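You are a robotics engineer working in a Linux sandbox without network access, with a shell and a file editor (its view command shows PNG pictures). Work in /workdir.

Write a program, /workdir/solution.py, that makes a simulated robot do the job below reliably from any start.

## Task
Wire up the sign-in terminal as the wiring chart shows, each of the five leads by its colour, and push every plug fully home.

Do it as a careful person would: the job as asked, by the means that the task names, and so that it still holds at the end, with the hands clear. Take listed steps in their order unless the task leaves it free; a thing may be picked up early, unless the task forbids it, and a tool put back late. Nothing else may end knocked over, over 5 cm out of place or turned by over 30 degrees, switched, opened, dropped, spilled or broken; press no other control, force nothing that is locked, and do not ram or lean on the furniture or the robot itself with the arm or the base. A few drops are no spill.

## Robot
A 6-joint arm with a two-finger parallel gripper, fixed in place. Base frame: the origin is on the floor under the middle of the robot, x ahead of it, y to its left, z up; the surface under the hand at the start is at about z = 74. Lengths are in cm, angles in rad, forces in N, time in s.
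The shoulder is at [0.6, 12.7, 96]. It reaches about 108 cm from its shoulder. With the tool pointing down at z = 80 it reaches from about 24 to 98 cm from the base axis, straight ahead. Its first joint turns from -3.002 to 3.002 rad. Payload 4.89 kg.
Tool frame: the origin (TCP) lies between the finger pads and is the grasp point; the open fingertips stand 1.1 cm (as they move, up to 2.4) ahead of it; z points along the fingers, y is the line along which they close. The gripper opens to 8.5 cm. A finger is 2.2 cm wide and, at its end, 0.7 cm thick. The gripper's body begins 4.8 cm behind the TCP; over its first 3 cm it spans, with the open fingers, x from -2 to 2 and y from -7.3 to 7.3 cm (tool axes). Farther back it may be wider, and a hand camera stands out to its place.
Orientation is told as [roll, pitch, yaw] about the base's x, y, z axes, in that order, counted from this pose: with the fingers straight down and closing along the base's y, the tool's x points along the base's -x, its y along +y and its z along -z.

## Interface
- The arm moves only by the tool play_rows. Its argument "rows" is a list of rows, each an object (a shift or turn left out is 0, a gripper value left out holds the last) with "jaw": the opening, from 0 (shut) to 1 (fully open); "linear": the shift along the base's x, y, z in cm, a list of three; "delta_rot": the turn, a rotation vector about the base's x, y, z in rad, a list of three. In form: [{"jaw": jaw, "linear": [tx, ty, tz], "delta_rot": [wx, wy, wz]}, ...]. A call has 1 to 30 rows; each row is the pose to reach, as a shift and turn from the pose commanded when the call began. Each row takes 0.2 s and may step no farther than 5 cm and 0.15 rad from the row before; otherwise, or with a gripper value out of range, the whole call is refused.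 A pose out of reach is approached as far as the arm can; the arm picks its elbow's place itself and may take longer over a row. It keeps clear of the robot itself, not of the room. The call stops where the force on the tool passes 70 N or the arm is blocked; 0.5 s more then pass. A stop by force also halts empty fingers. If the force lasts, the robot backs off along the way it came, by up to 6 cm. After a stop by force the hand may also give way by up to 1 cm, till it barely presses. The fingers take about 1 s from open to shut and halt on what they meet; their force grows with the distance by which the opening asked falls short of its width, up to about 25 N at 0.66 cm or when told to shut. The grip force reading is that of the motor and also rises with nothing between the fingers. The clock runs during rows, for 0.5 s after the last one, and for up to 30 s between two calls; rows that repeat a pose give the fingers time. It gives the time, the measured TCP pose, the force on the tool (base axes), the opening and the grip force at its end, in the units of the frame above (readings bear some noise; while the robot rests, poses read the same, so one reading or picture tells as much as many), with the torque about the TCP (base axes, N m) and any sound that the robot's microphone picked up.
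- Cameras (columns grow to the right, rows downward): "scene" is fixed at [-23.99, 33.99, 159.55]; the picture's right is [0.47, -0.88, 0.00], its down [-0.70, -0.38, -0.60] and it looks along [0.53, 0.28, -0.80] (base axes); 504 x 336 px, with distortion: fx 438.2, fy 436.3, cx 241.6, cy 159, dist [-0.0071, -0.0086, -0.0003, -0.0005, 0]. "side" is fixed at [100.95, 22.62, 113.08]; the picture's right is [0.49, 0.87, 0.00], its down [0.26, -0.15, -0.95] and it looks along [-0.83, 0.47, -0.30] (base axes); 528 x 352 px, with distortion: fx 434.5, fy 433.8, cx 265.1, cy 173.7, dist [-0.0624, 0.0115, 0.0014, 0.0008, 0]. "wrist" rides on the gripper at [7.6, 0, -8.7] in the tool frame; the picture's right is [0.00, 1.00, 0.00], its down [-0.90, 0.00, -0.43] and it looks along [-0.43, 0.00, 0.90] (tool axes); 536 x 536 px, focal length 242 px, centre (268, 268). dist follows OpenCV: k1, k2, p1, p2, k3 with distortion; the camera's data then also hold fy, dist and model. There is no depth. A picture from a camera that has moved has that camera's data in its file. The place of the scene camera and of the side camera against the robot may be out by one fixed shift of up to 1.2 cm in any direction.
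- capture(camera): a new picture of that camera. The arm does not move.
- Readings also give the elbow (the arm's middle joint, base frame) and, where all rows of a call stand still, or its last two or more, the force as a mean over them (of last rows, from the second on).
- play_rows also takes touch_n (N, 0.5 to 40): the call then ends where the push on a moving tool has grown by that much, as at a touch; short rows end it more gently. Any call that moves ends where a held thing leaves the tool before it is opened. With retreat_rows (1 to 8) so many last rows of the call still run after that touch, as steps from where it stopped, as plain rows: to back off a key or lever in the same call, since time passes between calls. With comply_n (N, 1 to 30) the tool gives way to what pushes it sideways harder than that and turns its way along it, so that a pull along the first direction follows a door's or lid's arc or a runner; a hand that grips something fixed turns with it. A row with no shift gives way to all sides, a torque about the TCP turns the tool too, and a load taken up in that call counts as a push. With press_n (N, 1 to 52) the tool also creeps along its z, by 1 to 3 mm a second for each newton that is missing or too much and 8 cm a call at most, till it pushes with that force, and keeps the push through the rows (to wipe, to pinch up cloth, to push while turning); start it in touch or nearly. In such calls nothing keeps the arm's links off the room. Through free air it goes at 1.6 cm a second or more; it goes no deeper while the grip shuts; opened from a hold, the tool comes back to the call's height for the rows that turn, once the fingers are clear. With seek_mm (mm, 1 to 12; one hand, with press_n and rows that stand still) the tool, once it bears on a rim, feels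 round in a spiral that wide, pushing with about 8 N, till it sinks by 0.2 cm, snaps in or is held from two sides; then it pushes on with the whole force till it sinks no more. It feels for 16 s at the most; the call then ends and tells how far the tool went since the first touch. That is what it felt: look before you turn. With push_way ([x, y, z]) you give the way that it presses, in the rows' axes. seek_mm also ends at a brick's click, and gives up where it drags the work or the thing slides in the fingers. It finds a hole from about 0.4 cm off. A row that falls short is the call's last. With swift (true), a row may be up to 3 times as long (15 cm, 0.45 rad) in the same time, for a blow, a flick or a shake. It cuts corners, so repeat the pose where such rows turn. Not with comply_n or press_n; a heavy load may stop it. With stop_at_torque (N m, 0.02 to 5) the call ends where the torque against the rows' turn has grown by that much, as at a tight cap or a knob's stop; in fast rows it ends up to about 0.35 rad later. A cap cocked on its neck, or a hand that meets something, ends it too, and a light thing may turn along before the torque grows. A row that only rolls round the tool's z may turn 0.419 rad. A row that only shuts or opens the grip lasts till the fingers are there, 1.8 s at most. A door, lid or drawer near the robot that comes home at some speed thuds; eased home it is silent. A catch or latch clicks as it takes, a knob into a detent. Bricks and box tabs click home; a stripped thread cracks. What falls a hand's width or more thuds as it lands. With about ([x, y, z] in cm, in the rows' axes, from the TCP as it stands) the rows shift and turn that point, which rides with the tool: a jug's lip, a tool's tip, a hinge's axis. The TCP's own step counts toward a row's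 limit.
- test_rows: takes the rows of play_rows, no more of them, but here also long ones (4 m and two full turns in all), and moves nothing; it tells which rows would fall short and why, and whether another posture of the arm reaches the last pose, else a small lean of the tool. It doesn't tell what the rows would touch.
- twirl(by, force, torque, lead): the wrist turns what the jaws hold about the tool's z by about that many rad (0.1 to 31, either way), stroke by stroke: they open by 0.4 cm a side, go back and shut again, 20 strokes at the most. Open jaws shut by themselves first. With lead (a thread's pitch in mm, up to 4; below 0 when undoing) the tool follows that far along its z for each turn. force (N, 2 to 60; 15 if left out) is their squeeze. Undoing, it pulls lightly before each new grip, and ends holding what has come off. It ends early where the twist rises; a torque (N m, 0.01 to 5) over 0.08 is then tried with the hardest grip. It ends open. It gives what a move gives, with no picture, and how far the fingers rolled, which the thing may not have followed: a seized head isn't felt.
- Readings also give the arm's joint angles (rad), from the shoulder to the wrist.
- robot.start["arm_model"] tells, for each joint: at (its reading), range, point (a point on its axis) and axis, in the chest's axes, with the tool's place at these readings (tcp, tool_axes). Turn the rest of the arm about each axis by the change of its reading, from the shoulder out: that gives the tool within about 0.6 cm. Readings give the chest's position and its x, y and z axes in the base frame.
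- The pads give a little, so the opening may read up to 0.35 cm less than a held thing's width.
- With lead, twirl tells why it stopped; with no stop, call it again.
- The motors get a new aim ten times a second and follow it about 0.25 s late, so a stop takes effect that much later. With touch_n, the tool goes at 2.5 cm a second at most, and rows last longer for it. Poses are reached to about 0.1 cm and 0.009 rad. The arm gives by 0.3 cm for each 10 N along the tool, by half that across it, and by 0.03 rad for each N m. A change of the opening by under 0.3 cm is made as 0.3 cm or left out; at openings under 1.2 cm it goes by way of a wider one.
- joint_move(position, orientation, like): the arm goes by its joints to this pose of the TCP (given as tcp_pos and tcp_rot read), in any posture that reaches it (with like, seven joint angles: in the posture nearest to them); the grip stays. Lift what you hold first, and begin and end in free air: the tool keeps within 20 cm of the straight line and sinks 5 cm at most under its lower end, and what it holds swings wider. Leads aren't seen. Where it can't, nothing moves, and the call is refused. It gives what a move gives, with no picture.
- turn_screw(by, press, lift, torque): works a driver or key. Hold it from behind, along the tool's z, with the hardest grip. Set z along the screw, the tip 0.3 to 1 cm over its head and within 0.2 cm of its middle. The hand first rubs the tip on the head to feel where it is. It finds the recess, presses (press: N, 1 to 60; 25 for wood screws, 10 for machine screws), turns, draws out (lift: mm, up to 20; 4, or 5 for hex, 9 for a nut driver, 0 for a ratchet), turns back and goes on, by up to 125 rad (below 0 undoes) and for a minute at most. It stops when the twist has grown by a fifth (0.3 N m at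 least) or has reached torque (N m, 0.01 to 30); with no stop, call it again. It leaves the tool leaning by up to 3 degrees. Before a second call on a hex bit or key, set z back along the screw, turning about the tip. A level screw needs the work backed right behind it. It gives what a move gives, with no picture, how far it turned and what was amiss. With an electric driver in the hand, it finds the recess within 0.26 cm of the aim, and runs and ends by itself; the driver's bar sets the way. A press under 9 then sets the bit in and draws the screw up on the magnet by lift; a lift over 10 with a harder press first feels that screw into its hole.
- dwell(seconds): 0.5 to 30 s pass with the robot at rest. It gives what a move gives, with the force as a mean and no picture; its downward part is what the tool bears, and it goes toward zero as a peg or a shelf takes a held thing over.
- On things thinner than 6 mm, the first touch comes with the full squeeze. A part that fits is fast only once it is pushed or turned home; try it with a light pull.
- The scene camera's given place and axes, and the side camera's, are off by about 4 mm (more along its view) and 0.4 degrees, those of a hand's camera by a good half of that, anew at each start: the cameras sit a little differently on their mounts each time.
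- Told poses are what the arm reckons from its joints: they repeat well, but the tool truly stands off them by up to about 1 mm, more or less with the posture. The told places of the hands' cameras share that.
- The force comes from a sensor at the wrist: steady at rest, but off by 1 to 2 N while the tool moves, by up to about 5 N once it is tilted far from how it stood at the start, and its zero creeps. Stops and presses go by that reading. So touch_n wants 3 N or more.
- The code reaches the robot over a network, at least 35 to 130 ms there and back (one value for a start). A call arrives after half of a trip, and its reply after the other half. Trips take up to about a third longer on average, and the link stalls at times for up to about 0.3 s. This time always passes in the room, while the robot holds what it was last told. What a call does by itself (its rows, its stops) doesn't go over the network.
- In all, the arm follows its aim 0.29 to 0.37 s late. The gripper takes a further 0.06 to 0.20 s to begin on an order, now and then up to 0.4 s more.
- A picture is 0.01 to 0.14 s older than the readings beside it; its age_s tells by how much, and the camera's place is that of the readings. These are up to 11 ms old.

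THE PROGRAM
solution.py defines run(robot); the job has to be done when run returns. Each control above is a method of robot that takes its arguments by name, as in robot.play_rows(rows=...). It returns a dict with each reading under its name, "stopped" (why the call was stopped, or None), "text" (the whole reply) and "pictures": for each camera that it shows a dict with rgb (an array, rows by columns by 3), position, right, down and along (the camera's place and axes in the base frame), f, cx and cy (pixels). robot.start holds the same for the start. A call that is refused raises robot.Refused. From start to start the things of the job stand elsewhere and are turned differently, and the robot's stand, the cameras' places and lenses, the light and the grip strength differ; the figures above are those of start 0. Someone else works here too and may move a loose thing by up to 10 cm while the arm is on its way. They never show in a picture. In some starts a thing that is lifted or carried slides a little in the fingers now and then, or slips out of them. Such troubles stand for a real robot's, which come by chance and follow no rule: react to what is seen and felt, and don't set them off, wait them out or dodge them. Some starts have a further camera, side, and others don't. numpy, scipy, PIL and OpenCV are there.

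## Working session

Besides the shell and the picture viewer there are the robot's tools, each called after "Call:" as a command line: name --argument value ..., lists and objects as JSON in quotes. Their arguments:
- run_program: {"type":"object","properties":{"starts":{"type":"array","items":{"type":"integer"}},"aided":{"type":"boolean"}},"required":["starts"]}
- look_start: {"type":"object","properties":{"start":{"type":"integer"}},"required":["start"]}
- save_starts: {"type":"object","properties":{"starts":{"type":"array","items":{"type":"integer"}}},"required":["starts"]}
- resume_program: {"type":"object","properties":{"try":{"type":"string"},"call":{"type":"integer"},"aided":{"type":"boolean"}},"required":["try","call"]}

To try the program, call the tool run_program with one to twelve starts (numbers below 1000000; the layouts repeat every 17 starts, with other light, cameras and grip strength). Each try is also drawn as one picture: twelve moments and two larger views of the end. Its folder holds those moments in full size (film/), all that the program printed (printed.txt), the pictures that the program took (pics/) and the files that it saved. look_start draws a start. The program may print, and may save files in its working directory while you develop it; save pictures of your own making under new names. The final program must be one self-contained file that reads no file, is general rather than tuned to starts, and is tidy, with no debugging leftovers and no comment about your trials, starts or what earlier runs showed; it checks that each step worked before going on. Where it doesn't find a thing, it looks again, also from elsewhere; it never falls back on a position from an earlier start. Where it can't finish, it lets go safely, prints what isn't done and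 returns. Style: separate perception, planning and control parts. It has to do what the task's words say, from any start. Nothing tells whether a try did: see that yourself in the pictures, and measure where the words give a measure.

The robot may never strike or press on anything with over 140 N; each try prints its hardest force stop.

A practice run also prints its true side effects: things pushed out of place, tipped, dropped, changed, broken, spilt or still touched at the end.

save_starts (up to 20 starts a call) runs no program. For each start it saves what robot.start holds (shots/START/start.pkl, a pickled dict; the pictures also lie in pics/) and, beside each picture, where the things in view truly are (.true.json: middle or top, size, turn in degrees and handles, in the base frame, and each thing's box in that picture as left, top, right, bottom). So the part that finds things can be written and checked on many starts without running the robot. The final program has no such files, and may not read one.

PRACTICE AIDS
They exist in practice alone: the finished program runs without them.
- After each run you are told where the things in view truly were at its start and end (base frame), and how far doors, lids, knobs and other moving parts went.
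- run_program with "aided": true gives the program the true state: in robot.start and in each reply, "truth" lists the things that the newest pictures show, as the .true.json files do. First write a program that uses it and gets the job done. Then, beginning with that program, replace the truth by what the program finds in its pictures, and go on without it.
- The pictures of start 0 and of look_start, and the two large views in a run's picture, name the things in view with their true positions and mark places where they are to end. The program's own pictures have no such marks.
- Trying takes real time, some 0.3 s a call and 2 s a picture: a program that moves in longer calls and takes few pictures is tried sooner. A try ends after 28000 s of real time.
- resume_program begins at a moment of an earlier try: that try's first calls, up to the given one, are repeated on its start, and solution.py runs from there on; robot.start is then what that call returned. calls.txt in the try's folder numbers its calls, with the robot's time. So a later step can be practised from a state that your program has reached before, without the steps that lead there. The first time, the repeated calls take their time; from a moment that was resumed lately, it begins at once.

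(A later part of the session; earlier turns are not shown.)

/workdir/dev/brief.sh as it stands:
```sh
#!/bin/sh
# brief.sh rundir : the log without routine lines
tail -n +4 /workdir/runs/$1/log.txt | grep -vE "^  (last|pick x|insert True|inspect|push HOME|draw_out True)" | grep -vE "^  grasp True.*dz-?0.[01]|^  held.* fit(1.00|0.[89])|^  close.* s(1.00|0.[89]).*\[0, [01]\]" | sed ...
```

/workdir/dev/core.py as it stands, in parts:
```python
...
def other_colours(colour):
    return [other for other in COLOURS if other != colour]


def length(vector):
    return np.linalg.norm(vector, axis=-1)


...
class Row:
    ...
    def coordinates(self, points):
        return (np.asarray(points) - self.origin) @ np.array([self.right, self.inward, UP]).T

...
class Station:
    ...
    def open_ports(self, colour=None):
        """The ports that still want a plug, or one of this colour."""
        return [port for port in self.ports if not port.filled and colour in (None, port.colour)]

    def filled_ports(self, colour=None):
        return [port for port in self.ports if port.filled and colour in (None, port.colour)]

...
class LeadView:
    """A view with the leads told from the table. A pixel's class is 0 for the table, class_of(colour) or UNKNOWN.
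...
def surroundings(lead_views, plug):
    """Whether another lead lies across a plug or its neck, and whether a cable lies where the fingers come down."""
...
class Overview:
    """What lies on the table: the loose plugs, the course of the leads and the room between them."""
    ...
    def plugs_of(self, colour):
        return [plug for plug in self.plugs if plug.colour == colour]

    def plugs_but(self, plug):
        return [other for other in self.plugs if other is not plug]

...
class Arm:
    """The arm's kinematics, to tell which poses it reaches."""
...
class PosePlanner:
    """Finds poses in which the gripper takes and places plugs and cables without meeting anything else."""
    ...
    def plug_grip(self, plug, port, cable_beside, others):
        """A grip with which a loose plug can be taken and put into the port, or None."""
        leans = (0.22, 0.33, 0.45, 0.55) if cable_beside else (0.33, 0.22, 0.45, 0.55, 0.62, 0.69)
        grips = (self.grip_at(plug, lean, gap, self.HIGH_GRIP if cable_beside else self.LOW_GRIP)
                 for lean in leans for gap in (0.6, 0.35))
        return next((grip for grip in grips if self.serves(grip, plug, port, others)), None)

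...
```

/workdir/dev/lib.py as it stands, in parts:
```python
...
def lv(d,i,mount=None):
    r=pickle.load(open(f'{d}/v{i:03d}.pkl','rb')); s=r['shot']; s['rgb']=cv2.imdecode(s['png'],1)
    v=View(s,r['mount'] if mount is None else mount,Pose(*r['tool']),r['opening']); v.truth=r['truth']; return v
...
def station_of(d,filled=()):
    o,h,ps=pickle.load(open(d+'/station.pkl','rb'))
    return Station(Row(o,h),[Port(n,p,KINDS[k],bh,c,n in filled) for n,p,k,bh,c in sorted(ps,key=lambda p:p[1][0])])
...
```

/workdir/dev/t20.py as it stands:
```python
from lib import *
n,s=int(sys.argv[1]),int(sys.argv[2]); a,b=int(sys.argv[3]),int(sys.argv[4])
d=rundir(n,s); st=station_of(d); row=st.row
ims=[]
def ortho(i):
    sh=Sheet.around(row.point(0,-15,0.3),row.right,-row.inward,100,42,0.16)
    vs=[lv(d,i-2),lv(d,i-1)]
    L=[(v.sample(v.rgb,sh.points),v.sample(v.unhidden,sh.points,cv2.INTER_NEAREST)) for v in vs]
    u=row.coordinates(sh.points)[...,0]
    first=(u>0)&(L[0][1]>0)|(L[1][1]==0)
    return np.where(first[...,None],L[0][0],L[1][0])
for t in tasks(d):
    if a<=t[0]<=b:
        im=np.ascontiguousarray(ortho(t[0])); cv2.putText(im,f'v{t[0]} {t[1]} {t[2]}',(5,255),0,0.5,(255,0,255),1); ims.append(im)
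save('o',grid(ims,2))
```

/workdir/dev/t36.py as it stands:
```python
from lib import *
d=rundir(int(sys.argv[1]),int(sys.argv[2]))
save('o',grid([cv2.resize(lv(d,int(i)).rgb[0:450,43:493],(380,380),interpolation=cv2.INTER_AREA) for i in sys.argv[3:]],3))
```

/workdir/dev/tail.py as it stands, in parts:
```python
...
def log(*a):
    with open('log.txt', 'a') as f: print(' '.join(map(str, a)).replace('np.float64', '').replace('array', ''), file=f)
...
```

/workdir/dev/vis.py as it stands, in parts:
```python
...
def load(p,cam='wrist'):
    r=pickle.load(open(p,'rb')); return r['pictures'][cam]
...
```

View /workdir/v/o.png

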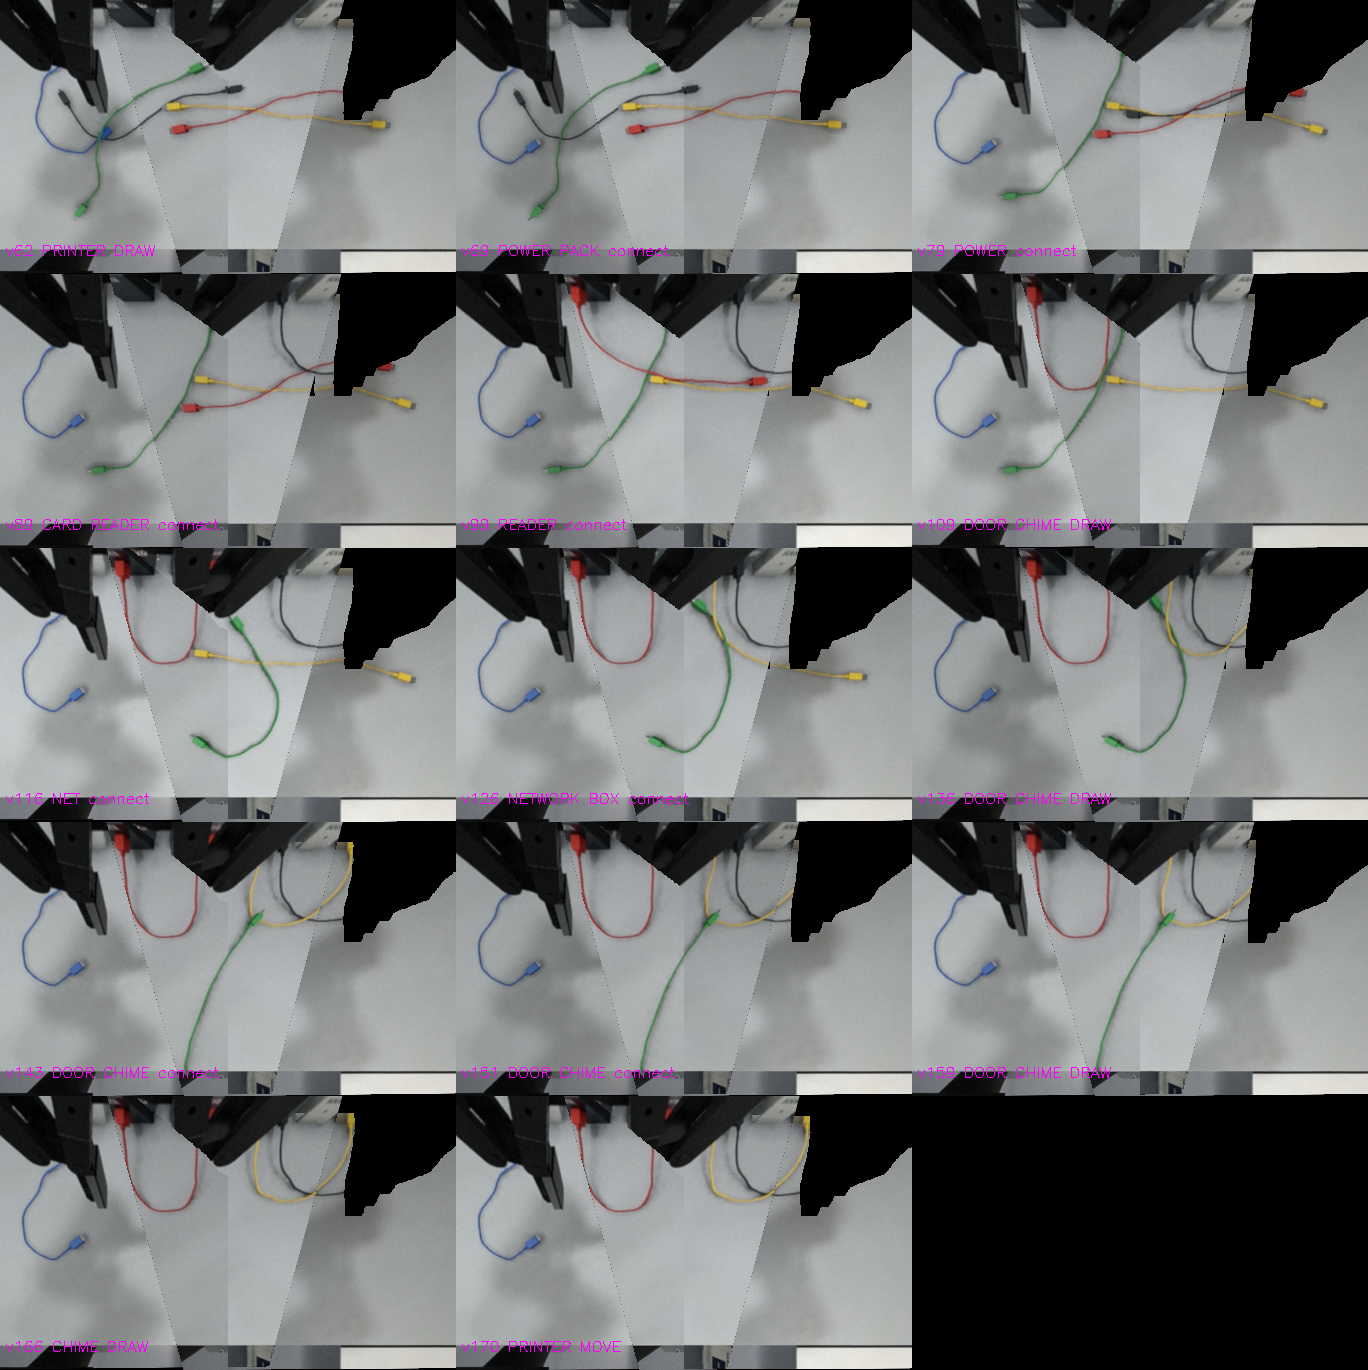

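```bash
cd /workdir && dev/brief.sh 040_start154 150 | grep -v drawplan
```

```text
TASK t69 v17 CHIME DRAW green [-15.8 -2.8 0.5] h170 r-1 s1.00 seen 10 of 10 sb0
TASK t118 v22 POWER PACK DRAW black [ 8.4 -7.9 0.6] h-1 r-1 s0.87 seen 10 of 10 sb0
TASK t166 v27 POWER connect black [-53.1 -0.4 0.5] h135 r-2 s1.00 seen 10 of 10 sb1
TASK t258 v35 POWER PACK DRAW black [ -6.8 -13.4 0.6] h0 r-2 s0.99 seen 9 of 9 sb0
 grasp False lean0.15 roll0.15 dz-0.01 w 0.05 30.8
TASK t298 v40 POWER PACK DRAW black [ -6.6 -13.6 0.6] h-10 r-1 s1.00 seen 9 of 9 sb1
 grasp False lean0.15 roll0.15 dz0.09 w 0.0 26.0
TASK t339 v45 POWER PACK DRAW black [ -6.5 -13.6 0.6] h-11 r-2 s1.00 seen 9 of 9 sb2
TASK t401 v52 POWER PACK DRAW black [ 8. -16.9 0.7] h56 r-3 s0.67 seen 9 of 9 sb3
TASK t441 v57 POWER PACK DRAW black [ 11.8 -13.9 0.8] h94 r-8 s0.99 seen 9 of 9 sb4
TASK t489 v62 POWER PACK DRAW black [ 3.6 -7.5 0.8] h30 r-5 s1.00 seen 9 of 9 sb5
 move short t516 v65 [44.94 51.71 78.26] 1.42 at [40.25 56.51 78.23] 1.91  12: the force on the tool changed by as much as was asked; the co [] [0.5, 
 put_back None
TASK t532 v67 POWER PACK DRAW black [ 5.5 -9. 0.8] h38 r-4 s0.98 seen 9 of 9 sb6
TASK t571 v72 DOOR CHIME connect green [ 7.4 -11.2 0.6] h-9 r-1 s0.99 seen 9 of 9 sb1
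TASK t643 v80 CHIME DRAW green [-18.5 -21.9 0.7] h-165 r-1 s0.91 seen 8 of 8 sb0
TASK t692 v85 CHIME connect green [ -6. -27.1 0.6] h149 r2 s0.82 seen 8 of 8 sb1
TASK t764 v93 NETWORK BOX connect yellow [ 26.7 -16.3 0.6] h9 r0 s1.00 seen 7 of 7 sb0
TASK t840 v103 NET connect yellow [-11.6 -13. 0.5] h165 r-2 s1.00 seen 5 of 6 sb0
 push JAMMED [ 0.01 -0.13] r-1 -0.82/3 -0.82/4 -0.70/5 -0.55/4 -0.46/4 -0.44/9 -0.41/11 -0.38/12 -0.32/16 -0.28/19 -0.23/19 -0.22/22 -0.21/25 -0.19/14
TASK t944 v111 BADGE PRINTER connect blue [-17.1 -27. 0.6] h-70 r0 s1.00 seen 5 of 5 sb0
TASK t1017 v119 PRINTER DRAW blue [ 5.8 -15.8 0.5] h-6 r-1 s0.90 seen 4 of 4 sb0
 move short t1044 v122 [ 3.45 43.21 77.96] 0.02 at [15.15 50.02 78.07] -0.31  10: the force on the tool changed by as much as was asked; the co [] [2.
 put_back None
TASK t1062 v124 PRINTER DRAW blue [ 5.6 -15.4 0.6] h-5 r-2 s0.89 seen 4 of 4 sb1
TASK t1102 v129 PRINTER connect blue [ -3.2 -19.2 0.8] h27 r1 s0.99 seen 4 of 4 sb2
TASK t1167 v137 CARD READER connect red [ -1.5 -25. 0.6] h145 r-0 s0.86 seen 3 of 3 sb0
TASK t1238 v145 READER connect red [ 14.4 -23.3 0.6] h-10 r-0 s1.00 seen 2 of 2 sb0
TASK t1311 v153 POWER PACK MOVE None seen 1 of 1 sb7
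 t1330 heard: pop
 move short t1336 v155 [40.67 37.48 81.21] 1.57 at [40.7 49.36 80.23] 1.57  13: the force on the tool changed by as much as was asked; the co [] [-0.2
 move short t1346 v155 [66.37 55.44 81.23] 1.57 at [61.63 54.52 81.04] 1.57  10: the force on the tool changed by as much as was asked; the co [] [-3.
 t1351 heard: pop
 reseat True POWER False POWER PACK True
TASK t1385 v158 POWER MOVE None seen 1 of 1 sb0
 t1403 heard: pop
 reseat True POWER PACK False POWER True
TASK t1466 v163 POWER PACK DRAW black [ 3.9 -17.1 0.7] h-110 r0 s1.00 seen 1 of 1 sb0
 move short t1495 v166 [22.78 46.09 77.96] -0.72 at [30.07 50.53 78.01] -1.33  9: TOUCH [] [1.1, 3.8, 0.1]
 put_back None
TASK t1515 v168 POWER PACK DRAW black [ 3.9 -17. 0.6] h-108 r1 s1.00 seen 1 of 1 sb1
TASK t1557 v173 POWER PACK MOVE None seen 1 of 1 sb2
 t1575 heard: pop
 reseat True POWER False POWER PACK True
TASK t1639 v178 POWER MOVE None seen 1 of 1 sb0
 t1657 heard: pop
 reseat True POWER PACK False POWER True
TASK t1720 v183 POWER PACK MOVE None seen 1 of 1 sb0
 t1737 heard: pop
 held t1763 v186 x-0.43 z2.44 lean20.7 s0.76 fit0.76 rise -2 y-0.05 w 1.4
 reseat True POWER False POWER PACK True
TASK t1801 v188 POWER MOVE None seen 1 of 1 sb0
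 t1819 heard: pop
 reseat True POWER PACK False POWER True
TASK t1882 v193 POWER PACK DRAW black [ 11.5 -16.8 0.7] h163 r-1 s0.58 seen 1 of 1 sb0
TASK t1919 v198 POWER PACK MOVE None seen 1 of 1 sb1
 t1936 heard: pop
 held t1962 v201 x-0.33 z2.47 lean18.8 s0.00 fit0.65 rise -1 y-0.00 w 1.4
 reseat True POWER False POWER PACK True
TASK t2000 v203 POWER MOVE None seen 1 of 1 sb0
 t2018 heard: pop
 reseat True POWER PACK False POWER True
TASK t2081 v208 POWER PACK MOVE None seen 1 of 1 sb0
 t2099 heard: pop
 reseat True POWER False POWER PACK True
TASK t2163 v213 POWER DRAW black [ 29. -15.9 0.6] h19 r-1 s0.48 seen 1 of 1 sb0
 move short t2191 v216 [72.97 58.72 79.26] -2.19 at [70.09 58.17 79.16] -2.08  6: TOUCH [] [-2.8, 2.8, -0.6]
 put_back None
TASK t2211 v218 POWER DRAW black [ 30.9 -16. 0.6] h-172 r1 s0.94 seen 1 of 1 sb1
 move short t2239 v221 [46.34 52.78 77.96] -0.22 at [47.68 52.81 77.97] -0.25  11: the force on the tool changed by as much as was asked; the co [] [2
 put_back None
TASK t2257 v223 POWER MOVE None seen 1 of 1 sb2
 t2275 heard: pop
 reseat True POWER PACK False POWER True
TASK t2338 v228 POWER PACK MOVE None seen 1 of 1 sb0
 t2355 heard: pop
 reseat True POWER False POWER PACK True
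TASK t2419 v233 POWER DRAW black [ 15.3 -18.2 0.5] h171 r0 s1.00 seen 1 of 1 sb0
TASK t2460 v238 POWER DRAW black [ 19.2 -17.2 0.6] h-175 r-0 s1.00 seen 1 of 1 sb1
TASK t2498 v243 POWER MOVE None seen 1 of 1 sb2
 t2517 heard: pop
 reseat True POWER PACK False POWER True
TASK t2580 v248 POWER PACK DRAW black [ 23.9 -19.7 0.6] h-135 r-0 s0.96 seen 1 of 1 sb0
TASK t2624 v253 POWER PACK DRAW black [ 26.3 -21.2 0.5] h-28 r-1 s0.96 seen 1 of 1 sb1
 grasp False lean0.00 roll0.00 dz0.34 w 1.56 0.1
TASK t2654 v258 POWER PACK connect black [ 26.4 -21.1 0.6] h-27 r0 s1.00 seen 1 of 1 sb2
 reseat False NET False NET False
TASK t2751 v278 NET DRAW yellow [ 13.1 -14.2 0.6] h159 r-0 s0.93 seen 1 of 1 sb0
TASK t2791 v283 NET DRAW yellow [ 16.8 -13.9 0.6] h147 r-1 s0.96 seen 1 of 1 sb1
TASK t2829 v288 NET connect yellow [ 21.8 -17.3 0.6] h114 r-1 s0.98 seen 1 of 1 sb2
END t2917 v304 cpu205 []
```

```bash
cd /workdir/dev && python t20.py 40 154 0 165; ../dev/brief.sh 040_start154 150 | head -32 | grep drawplan
```

```text
 drawplan 13 end [-15.8 -2.8 0.5] [-11.3, -4. , 2.6], 2.97, [-26.8, -19.6, 2.6], 1.77
 drawplan 29 end [ 8.4 -7.9 0.6] [-1.6, -6.8, 2.5], -0.17, [-22.8, -12.5, 2.5], 0.13
 drawplan 24 end [ -6.8 -13.4 0.6] [-13.6, -11.6, 2.8], -0.87, [-20.6, -11.6, 2.8], -0.7
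 drawplan 27 end [ -6.6 -13.6 0.6] [-13.7, -11.1, 2.8], -0.87, [ 1.9, -26.6, 2.8], 0.33
 drawplan 24 end [ -6.5 -13.6 0.6] [-14.6, -8.8, 2.6], -1.22, [ 1. , -24.3, 2.6], -0.02
 drawplan 24 end [ 8. -16.9 0.7] [ -4.7, -15.2, 2.5], 1.4, [ 6. , -18. , 2.5], 2.03
 drawplan 10 end [ 11.8 -13.9 0.8] [ 9.1, -24. , 2.5], 0.52, [-6.5, -8.5, 2.5], -0.68
 drawplan 37 end [ 3.6 -7.5 0.8] [ 2.4, -4. , 2.8], 2.62, [ 13.7, -15.3, 2.8], 1.42
 drawplan 26 end [ 5.5 -9. 0.8] [ 0.3, -12.8, 2.5], 0.52, [ -4.7, -17.8, 2.5], 0.62
 drawplan 3 end [-18.5 -21.9 0.7] [-10.8, -20. , 2.5], 3.32, [ 3.1, -28. , 2.5], 2.67
```

View /workdir/v/o.png

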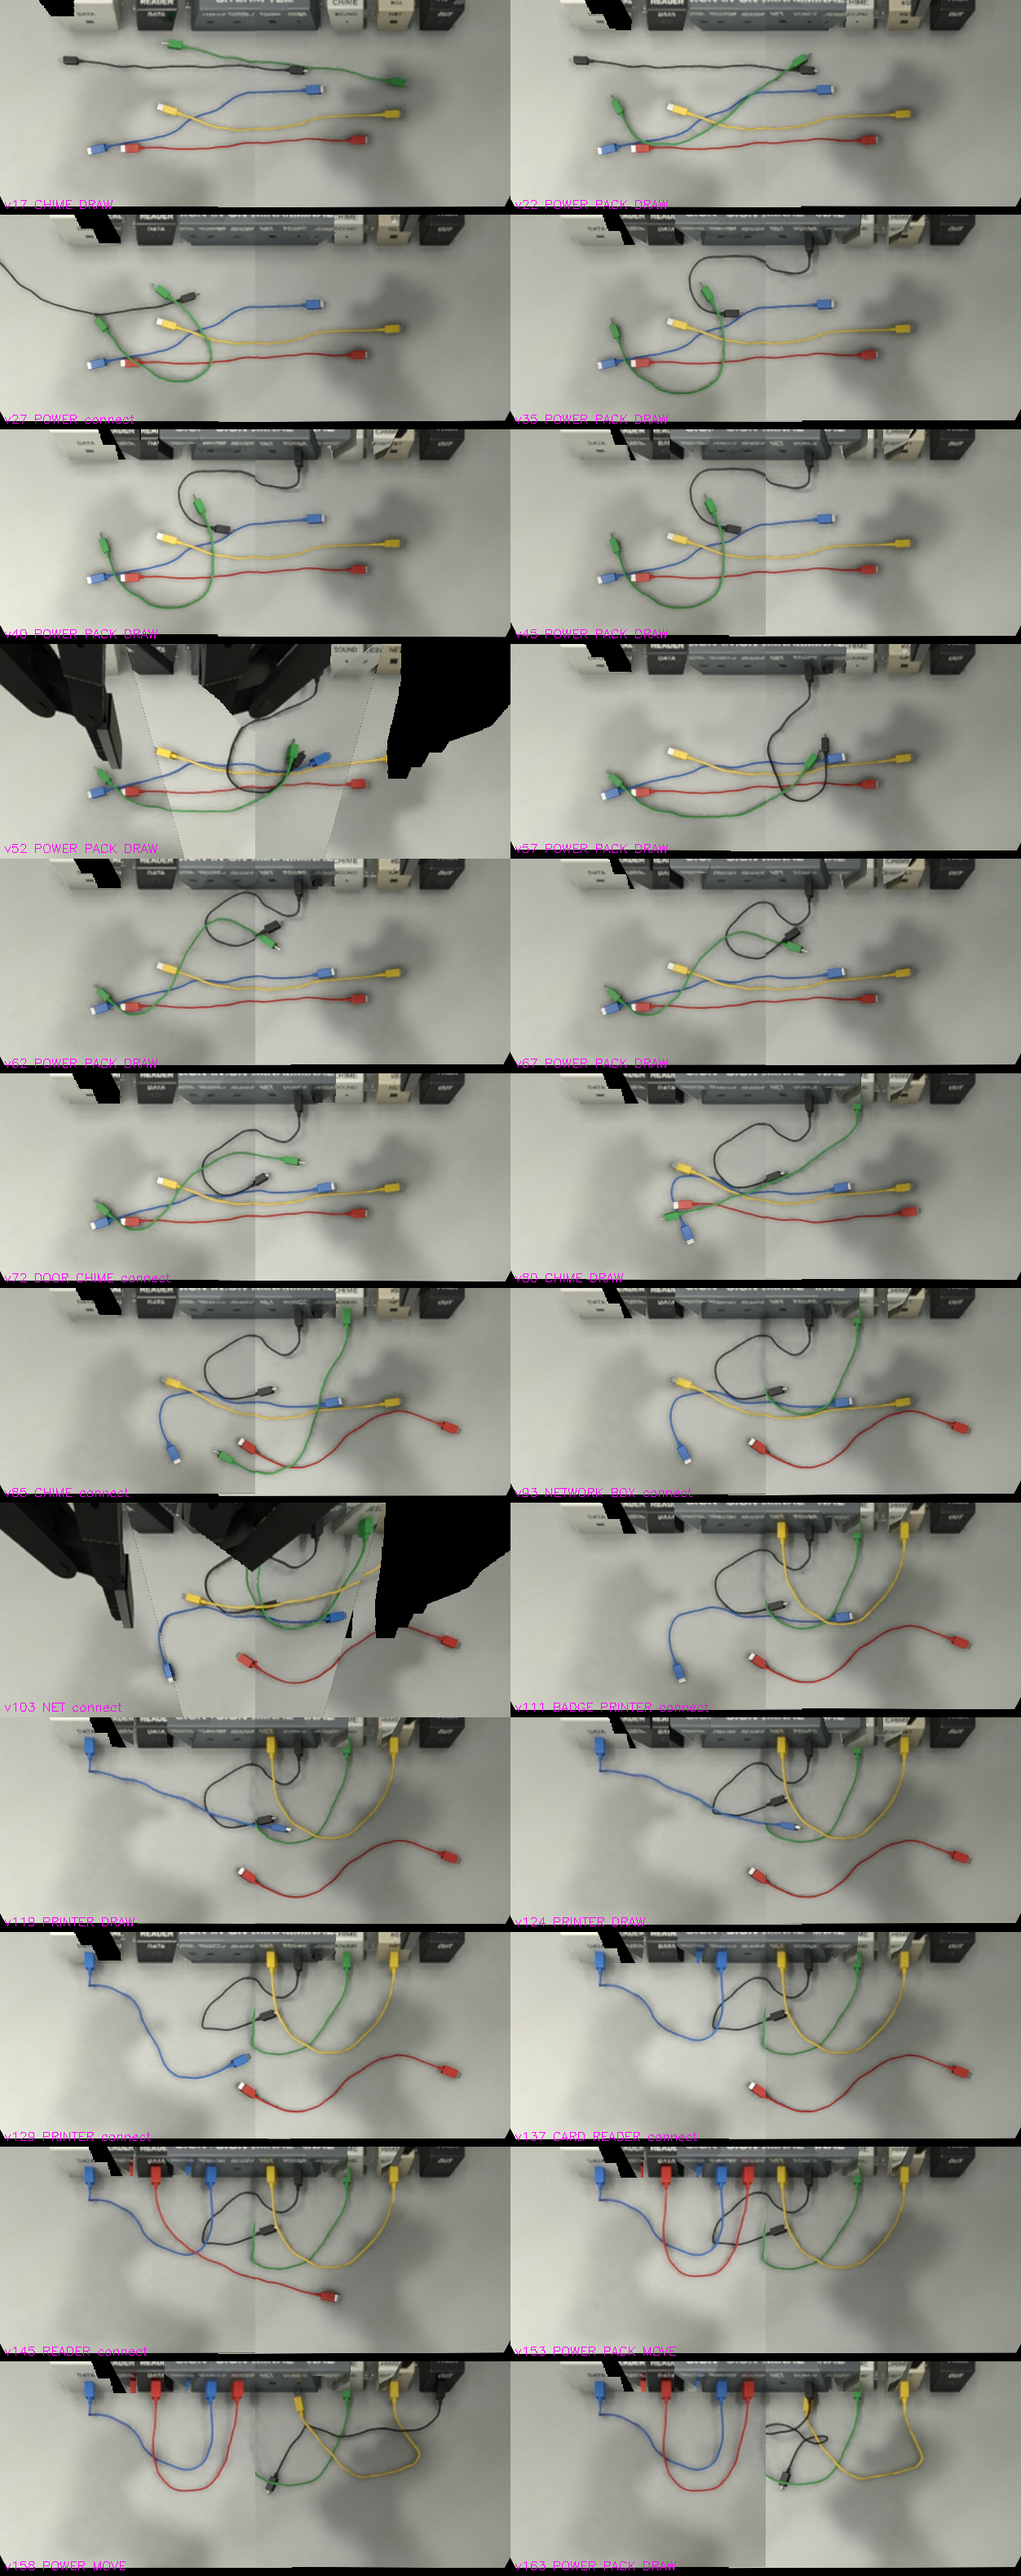

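```bash
cd /workdir/dev && grep -n "def tasks" -A16 lib.py; nproc; cat > t42.py <<'E'
from lib import *
import re
from multiprocessing import Pool
def covering(lead_views, plug):
    out=[]
    for c in other_colours(plug.colour):
        keep=core.other_colours; core.other_colours=lambda _:[c]
        if core.surroundings(lead_views,plug)[0]: out.append(c)
        core.other_colours=keep
    return out
def history(d):
    L=open(d+'/log.txt').read().split('\n'); filled=set(); out=[]; cur=None
    for l in L:
        m=re.match(r'TASK t\d+ v(\d+) (.*) (DRAW|connect|MOVE) (\w+)(?: \[(.*?)\])?',l)
        if m: cur=m.group(2); out.append(dict(v=int(m.group(1)),port=cur,act=m.group(3),colour=m.group(4),pos=m.group(5) and np.array(m.group(5).split(),float),filled=set(filled),ok=False,grasp=True))
        if l.startswith('  insert True') and out and out[-1]['act']=='connect' and not out[-1]['ok']: filled.add(cur); out[-1]['ok']=True
        if l.startswith('  grasp False') and out: out[-1]['grasp']=False
        m=re.match(r'  reseat \w+ (.*) (True|False) (.*) (True|False)',l)
        if m:
            for n,f in ((m.group(1),m.group(2)),(m.group(3),m.group(4))): (filled.add if f=='True' else filled.discard)(n)
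    return out
def views(d,v):
    n=4 if abs(station_of(d).row.coordinates(lv(d,v-1).centre)[1])>27 and abs(station_of(d).row.coordinates(lv(d,v-2).centre)[1])>27 else 2
    return [lv(d,i) for i in range(v-n,v)]
def work(d):
    cv2.setNumThreads(1)
    H=history(d); res=[]
    for i,t in enumerate(H[:45]):
        if t['act']!='DRAW' or t['pos'] is None: continue
        st=station_of(d,t['filled']); ov=Overview([LeadView(v,st) for v in views(d,t['v'])],st)
        ps=ov.plugs_of(t['colour'])
        if not ps: continue
        p=min(ps,key=lambda p:length(st.row.coordinates(p.centre)-t['pos']))
        port=[q for q in st.ports if q.name==t['port']][0]
        P=PosePlanner(ARM,st); cov=covering(ov.lead_views,p); beside=surroundings(ov.lead_views,p)[1]
        loose=[c for c in cov if st.open_ports(c)]; wired=[c for c in cov if not st.open_ports(c)]
        g0=P.plug_grip(p,port,beside,[]); g1=g0 and P.plug_grip(p,port,beside,ov.plugs_but(p))
        why='loose' if loose else 'wired' if wired else 'rise' if abs(p.rise)>.4 else 'boxes' if not g0 else 'plugs' if not g1 else 'behind'
        nxt=next((u for u in H[i+1:] if u['port']==t['port']),None)
        res.append((os.path.basename(d),t['v'],t['colour'],why,bool(g0),nxt and nxt['act'],t['grasp'],len(st.filled_ports(t['colour'])),[len(st.filled_ports(c)) for c in loose]))
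    return res
ARM=Arm(pickle.load(open('/workdir/shots/1/start.pkl','rb')))
if __name__=='__main__':
    ds=[d for n in ('032','033','040') for d in sorted(glob.glob(f'/workdir/runs/{n}_*')) if os.path.exists(d+'/station.pkl')]
    R=sum(Pool(4).map(work,ds,1),[]); pickle.dump(R,open('draws.pkl','wb'))
    from collections import Counter
    for why in ('loose','wired','rise','boxes','plugs','behind'):
        for anch in (0,1):
            r=[x for x in R if x[3]==why and x[7]==anch and x[6]]
            print(why,'anchored',anch,len(r),Counter(x[5] for x in r))
    print('grasp fail',sum(not x[6] for x in R),len(R))
E
OMP_NUM_THREADS=1 timeout 570 python t42.py
```

```text
59:def tasks(d):
60-    """(view number after overview, port name, kind, row coords or None, ports filled before, lines) per task"""
61-    out=[]; filled=[]
62-    for block in open(d+'/log.txt').read().split('TASK ')[1:]:
63-        m=re.match(r't\d+ v(\d+) ([A-Z ]+?) (DRAW|connect|MOVE) (\w+)(?: \[(.*?)\])?',block)
64-        out.append((int(m[1]),m[2],m[3],m[5] and np.array(m[5].split(),float),tuple(filled),block))
65-        if 'insert True' in block: filled.append(m[2])
66-    return out
2
loose anchored 0 7 Counter({'DRAW': 5, 'connect': 2})
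loose anchored 1 64 Counter({'DRAW': 48, 'connect': 13, 'MOVE': 3})
wired anchored 0 16 Counter({'connect': 12, 'DRAW': 4})
wired anchored 1 38 Counter({'DRAW': 18, 'connect': 17, 'MOVE': 3})
rise anchored 0 0 Counter()
rise anchored 1 0 Counter()
boxes anchored 0 47 Counter({'connect': 26, 'DRAW': 21})
boxes anchored 1 3 Counter({'DRAW': 1, 'connect': 1, 'MOVE': 1})
plugs anchored 0 5 Counter({'connect': 5})
plugs anchored 1 29 Counter({'connect': 16, 'DRAW': 11, 'MOVE': 2})
behind anchored 0 19 Counter({'connect': 16, 'DRAW': 2, None: 1})
behind anchored 1 55 Counter({'connect': 34, 'DRAW': 18, 'MOVE': 3})
grasp fail 25 308
```

```bash
cd /workdir/dev && python - <<'E'
import pickle
R=pickle.load(open('draws.pkl','rb'))
for r in ('033_start137','040_start150','040_start154','033_start141','032_start128'):
    print(r,[(x[1],x[2],x[3]) for x in R if x[0]==r][:14])
E
grep -A3 "TASK t1078\|TASK t1104" ../runs/040_start150/log.txt | cut -c1-150; cat ../runs/0{32,33,40}_*/log.txt | grep -B1 "moved away" | grep last; python t36.py 40 150 146 148 149
```

```text
033_start137 [(17, 'green', 'boxes'), (22, 'green', 'boxes'), (35, 'green', 'plugs'), (48, 'black', 'behind'), (61, 'black', 'loose'), (68, 'black', 'loose'), (105, 'yellow', 'plugs'), (110, 'yellow', 'plugs'), (115, 'yellow', 'plugs'), (120, 'yellow', 'plugs'), (127, 'yellow', 'plugs'), (132, 'yellow', 'plugs'), (137, 'yellow', 'plugs'), (147, 'yellow', 'plugs')]
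040_start150 [(17, 'green', 'boxes'), (30, 'blue', 'plugs'), (35, 'blue', 'loose'), (40, 'blue', 'loose'), (45, 'blue', 'loose'), (50, 'blue', 'loose'), (55, 'blue', 'loose'), (62, 'blue', 'loose'), (109, 'green', 'loose'), (136, 'green', 'wired'), (159, 'green', 'behind')]
040_start154 [(17, 'green', 'boxes'), (22, 'black', 'loose'), (35, 'black', 'loose'), (40, 'black', 'loose'), (45, 'black', 'loose'), (52, 'black', 'loose'), (57, 'black', 'loose'), (62, 'black', 'loose'), (67, 'black', 'loose'), (80, 'green', 'plugs'), (119, 'blue', 'behind'), (124, 'blue', 'behind'), (163, 'black', 'wired'), (168, 'black', 'wired')]
033_start141 [(49, 'black', 'loose'), (54, 'black', 'loose'), (59, 'black', 'loose'), (64, 'black', 'loose'), (69, 'black', 'loose'), (74, 'black', 'loose'), (87, 'blue', 'plugs'), (100, 'blue', 'behind'), (113, 'red', 'wired')]
032_start128 [(16, 'green', 'boxes'), (21, 'black', 'boxes'), (50, 'blue', 'wired'), (55, 'blue', 'plugs'), (72, 'blue', 'behind'), (77, 'blue', 'plugs'), (90, 'black', 'wired'), (95, 'black', 'wired'), (108, 'black', 'behind'), (113, 'black', 'plugs'), (142, 'red', 'behind')]
TASK t1078 v143 DOOR CHIME connect green [  5.5 -15.8   1.1] h49 r1 roll-3 s0.93 seen 2 of 3 setbacks 3
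  close green [  5.5 -15.8   1. ] h51 r2 roll-6 s0.91  cov/beside [0, 1]
  last [ 0.04  0.   -0.  ] s0.47
  moved away
TASK t1104 v151 DOOR CHIME connect green [  5.5 -15.8   1. ] h47 r-0 roll-0 s0.92 seen 2 of 3 setbacks 4
  close green [  5.5 -15.8   1.1] h52 r-0 roll-6 s0.92  cov/beside [0, 1]
  last [ 0.02 -0.02 -0.  ] s0.44
  moved away
  last [ 0.04  0.   -0.  ] s0.47
  last [ 0.02 -0.02 -0.  ] s0.44
```

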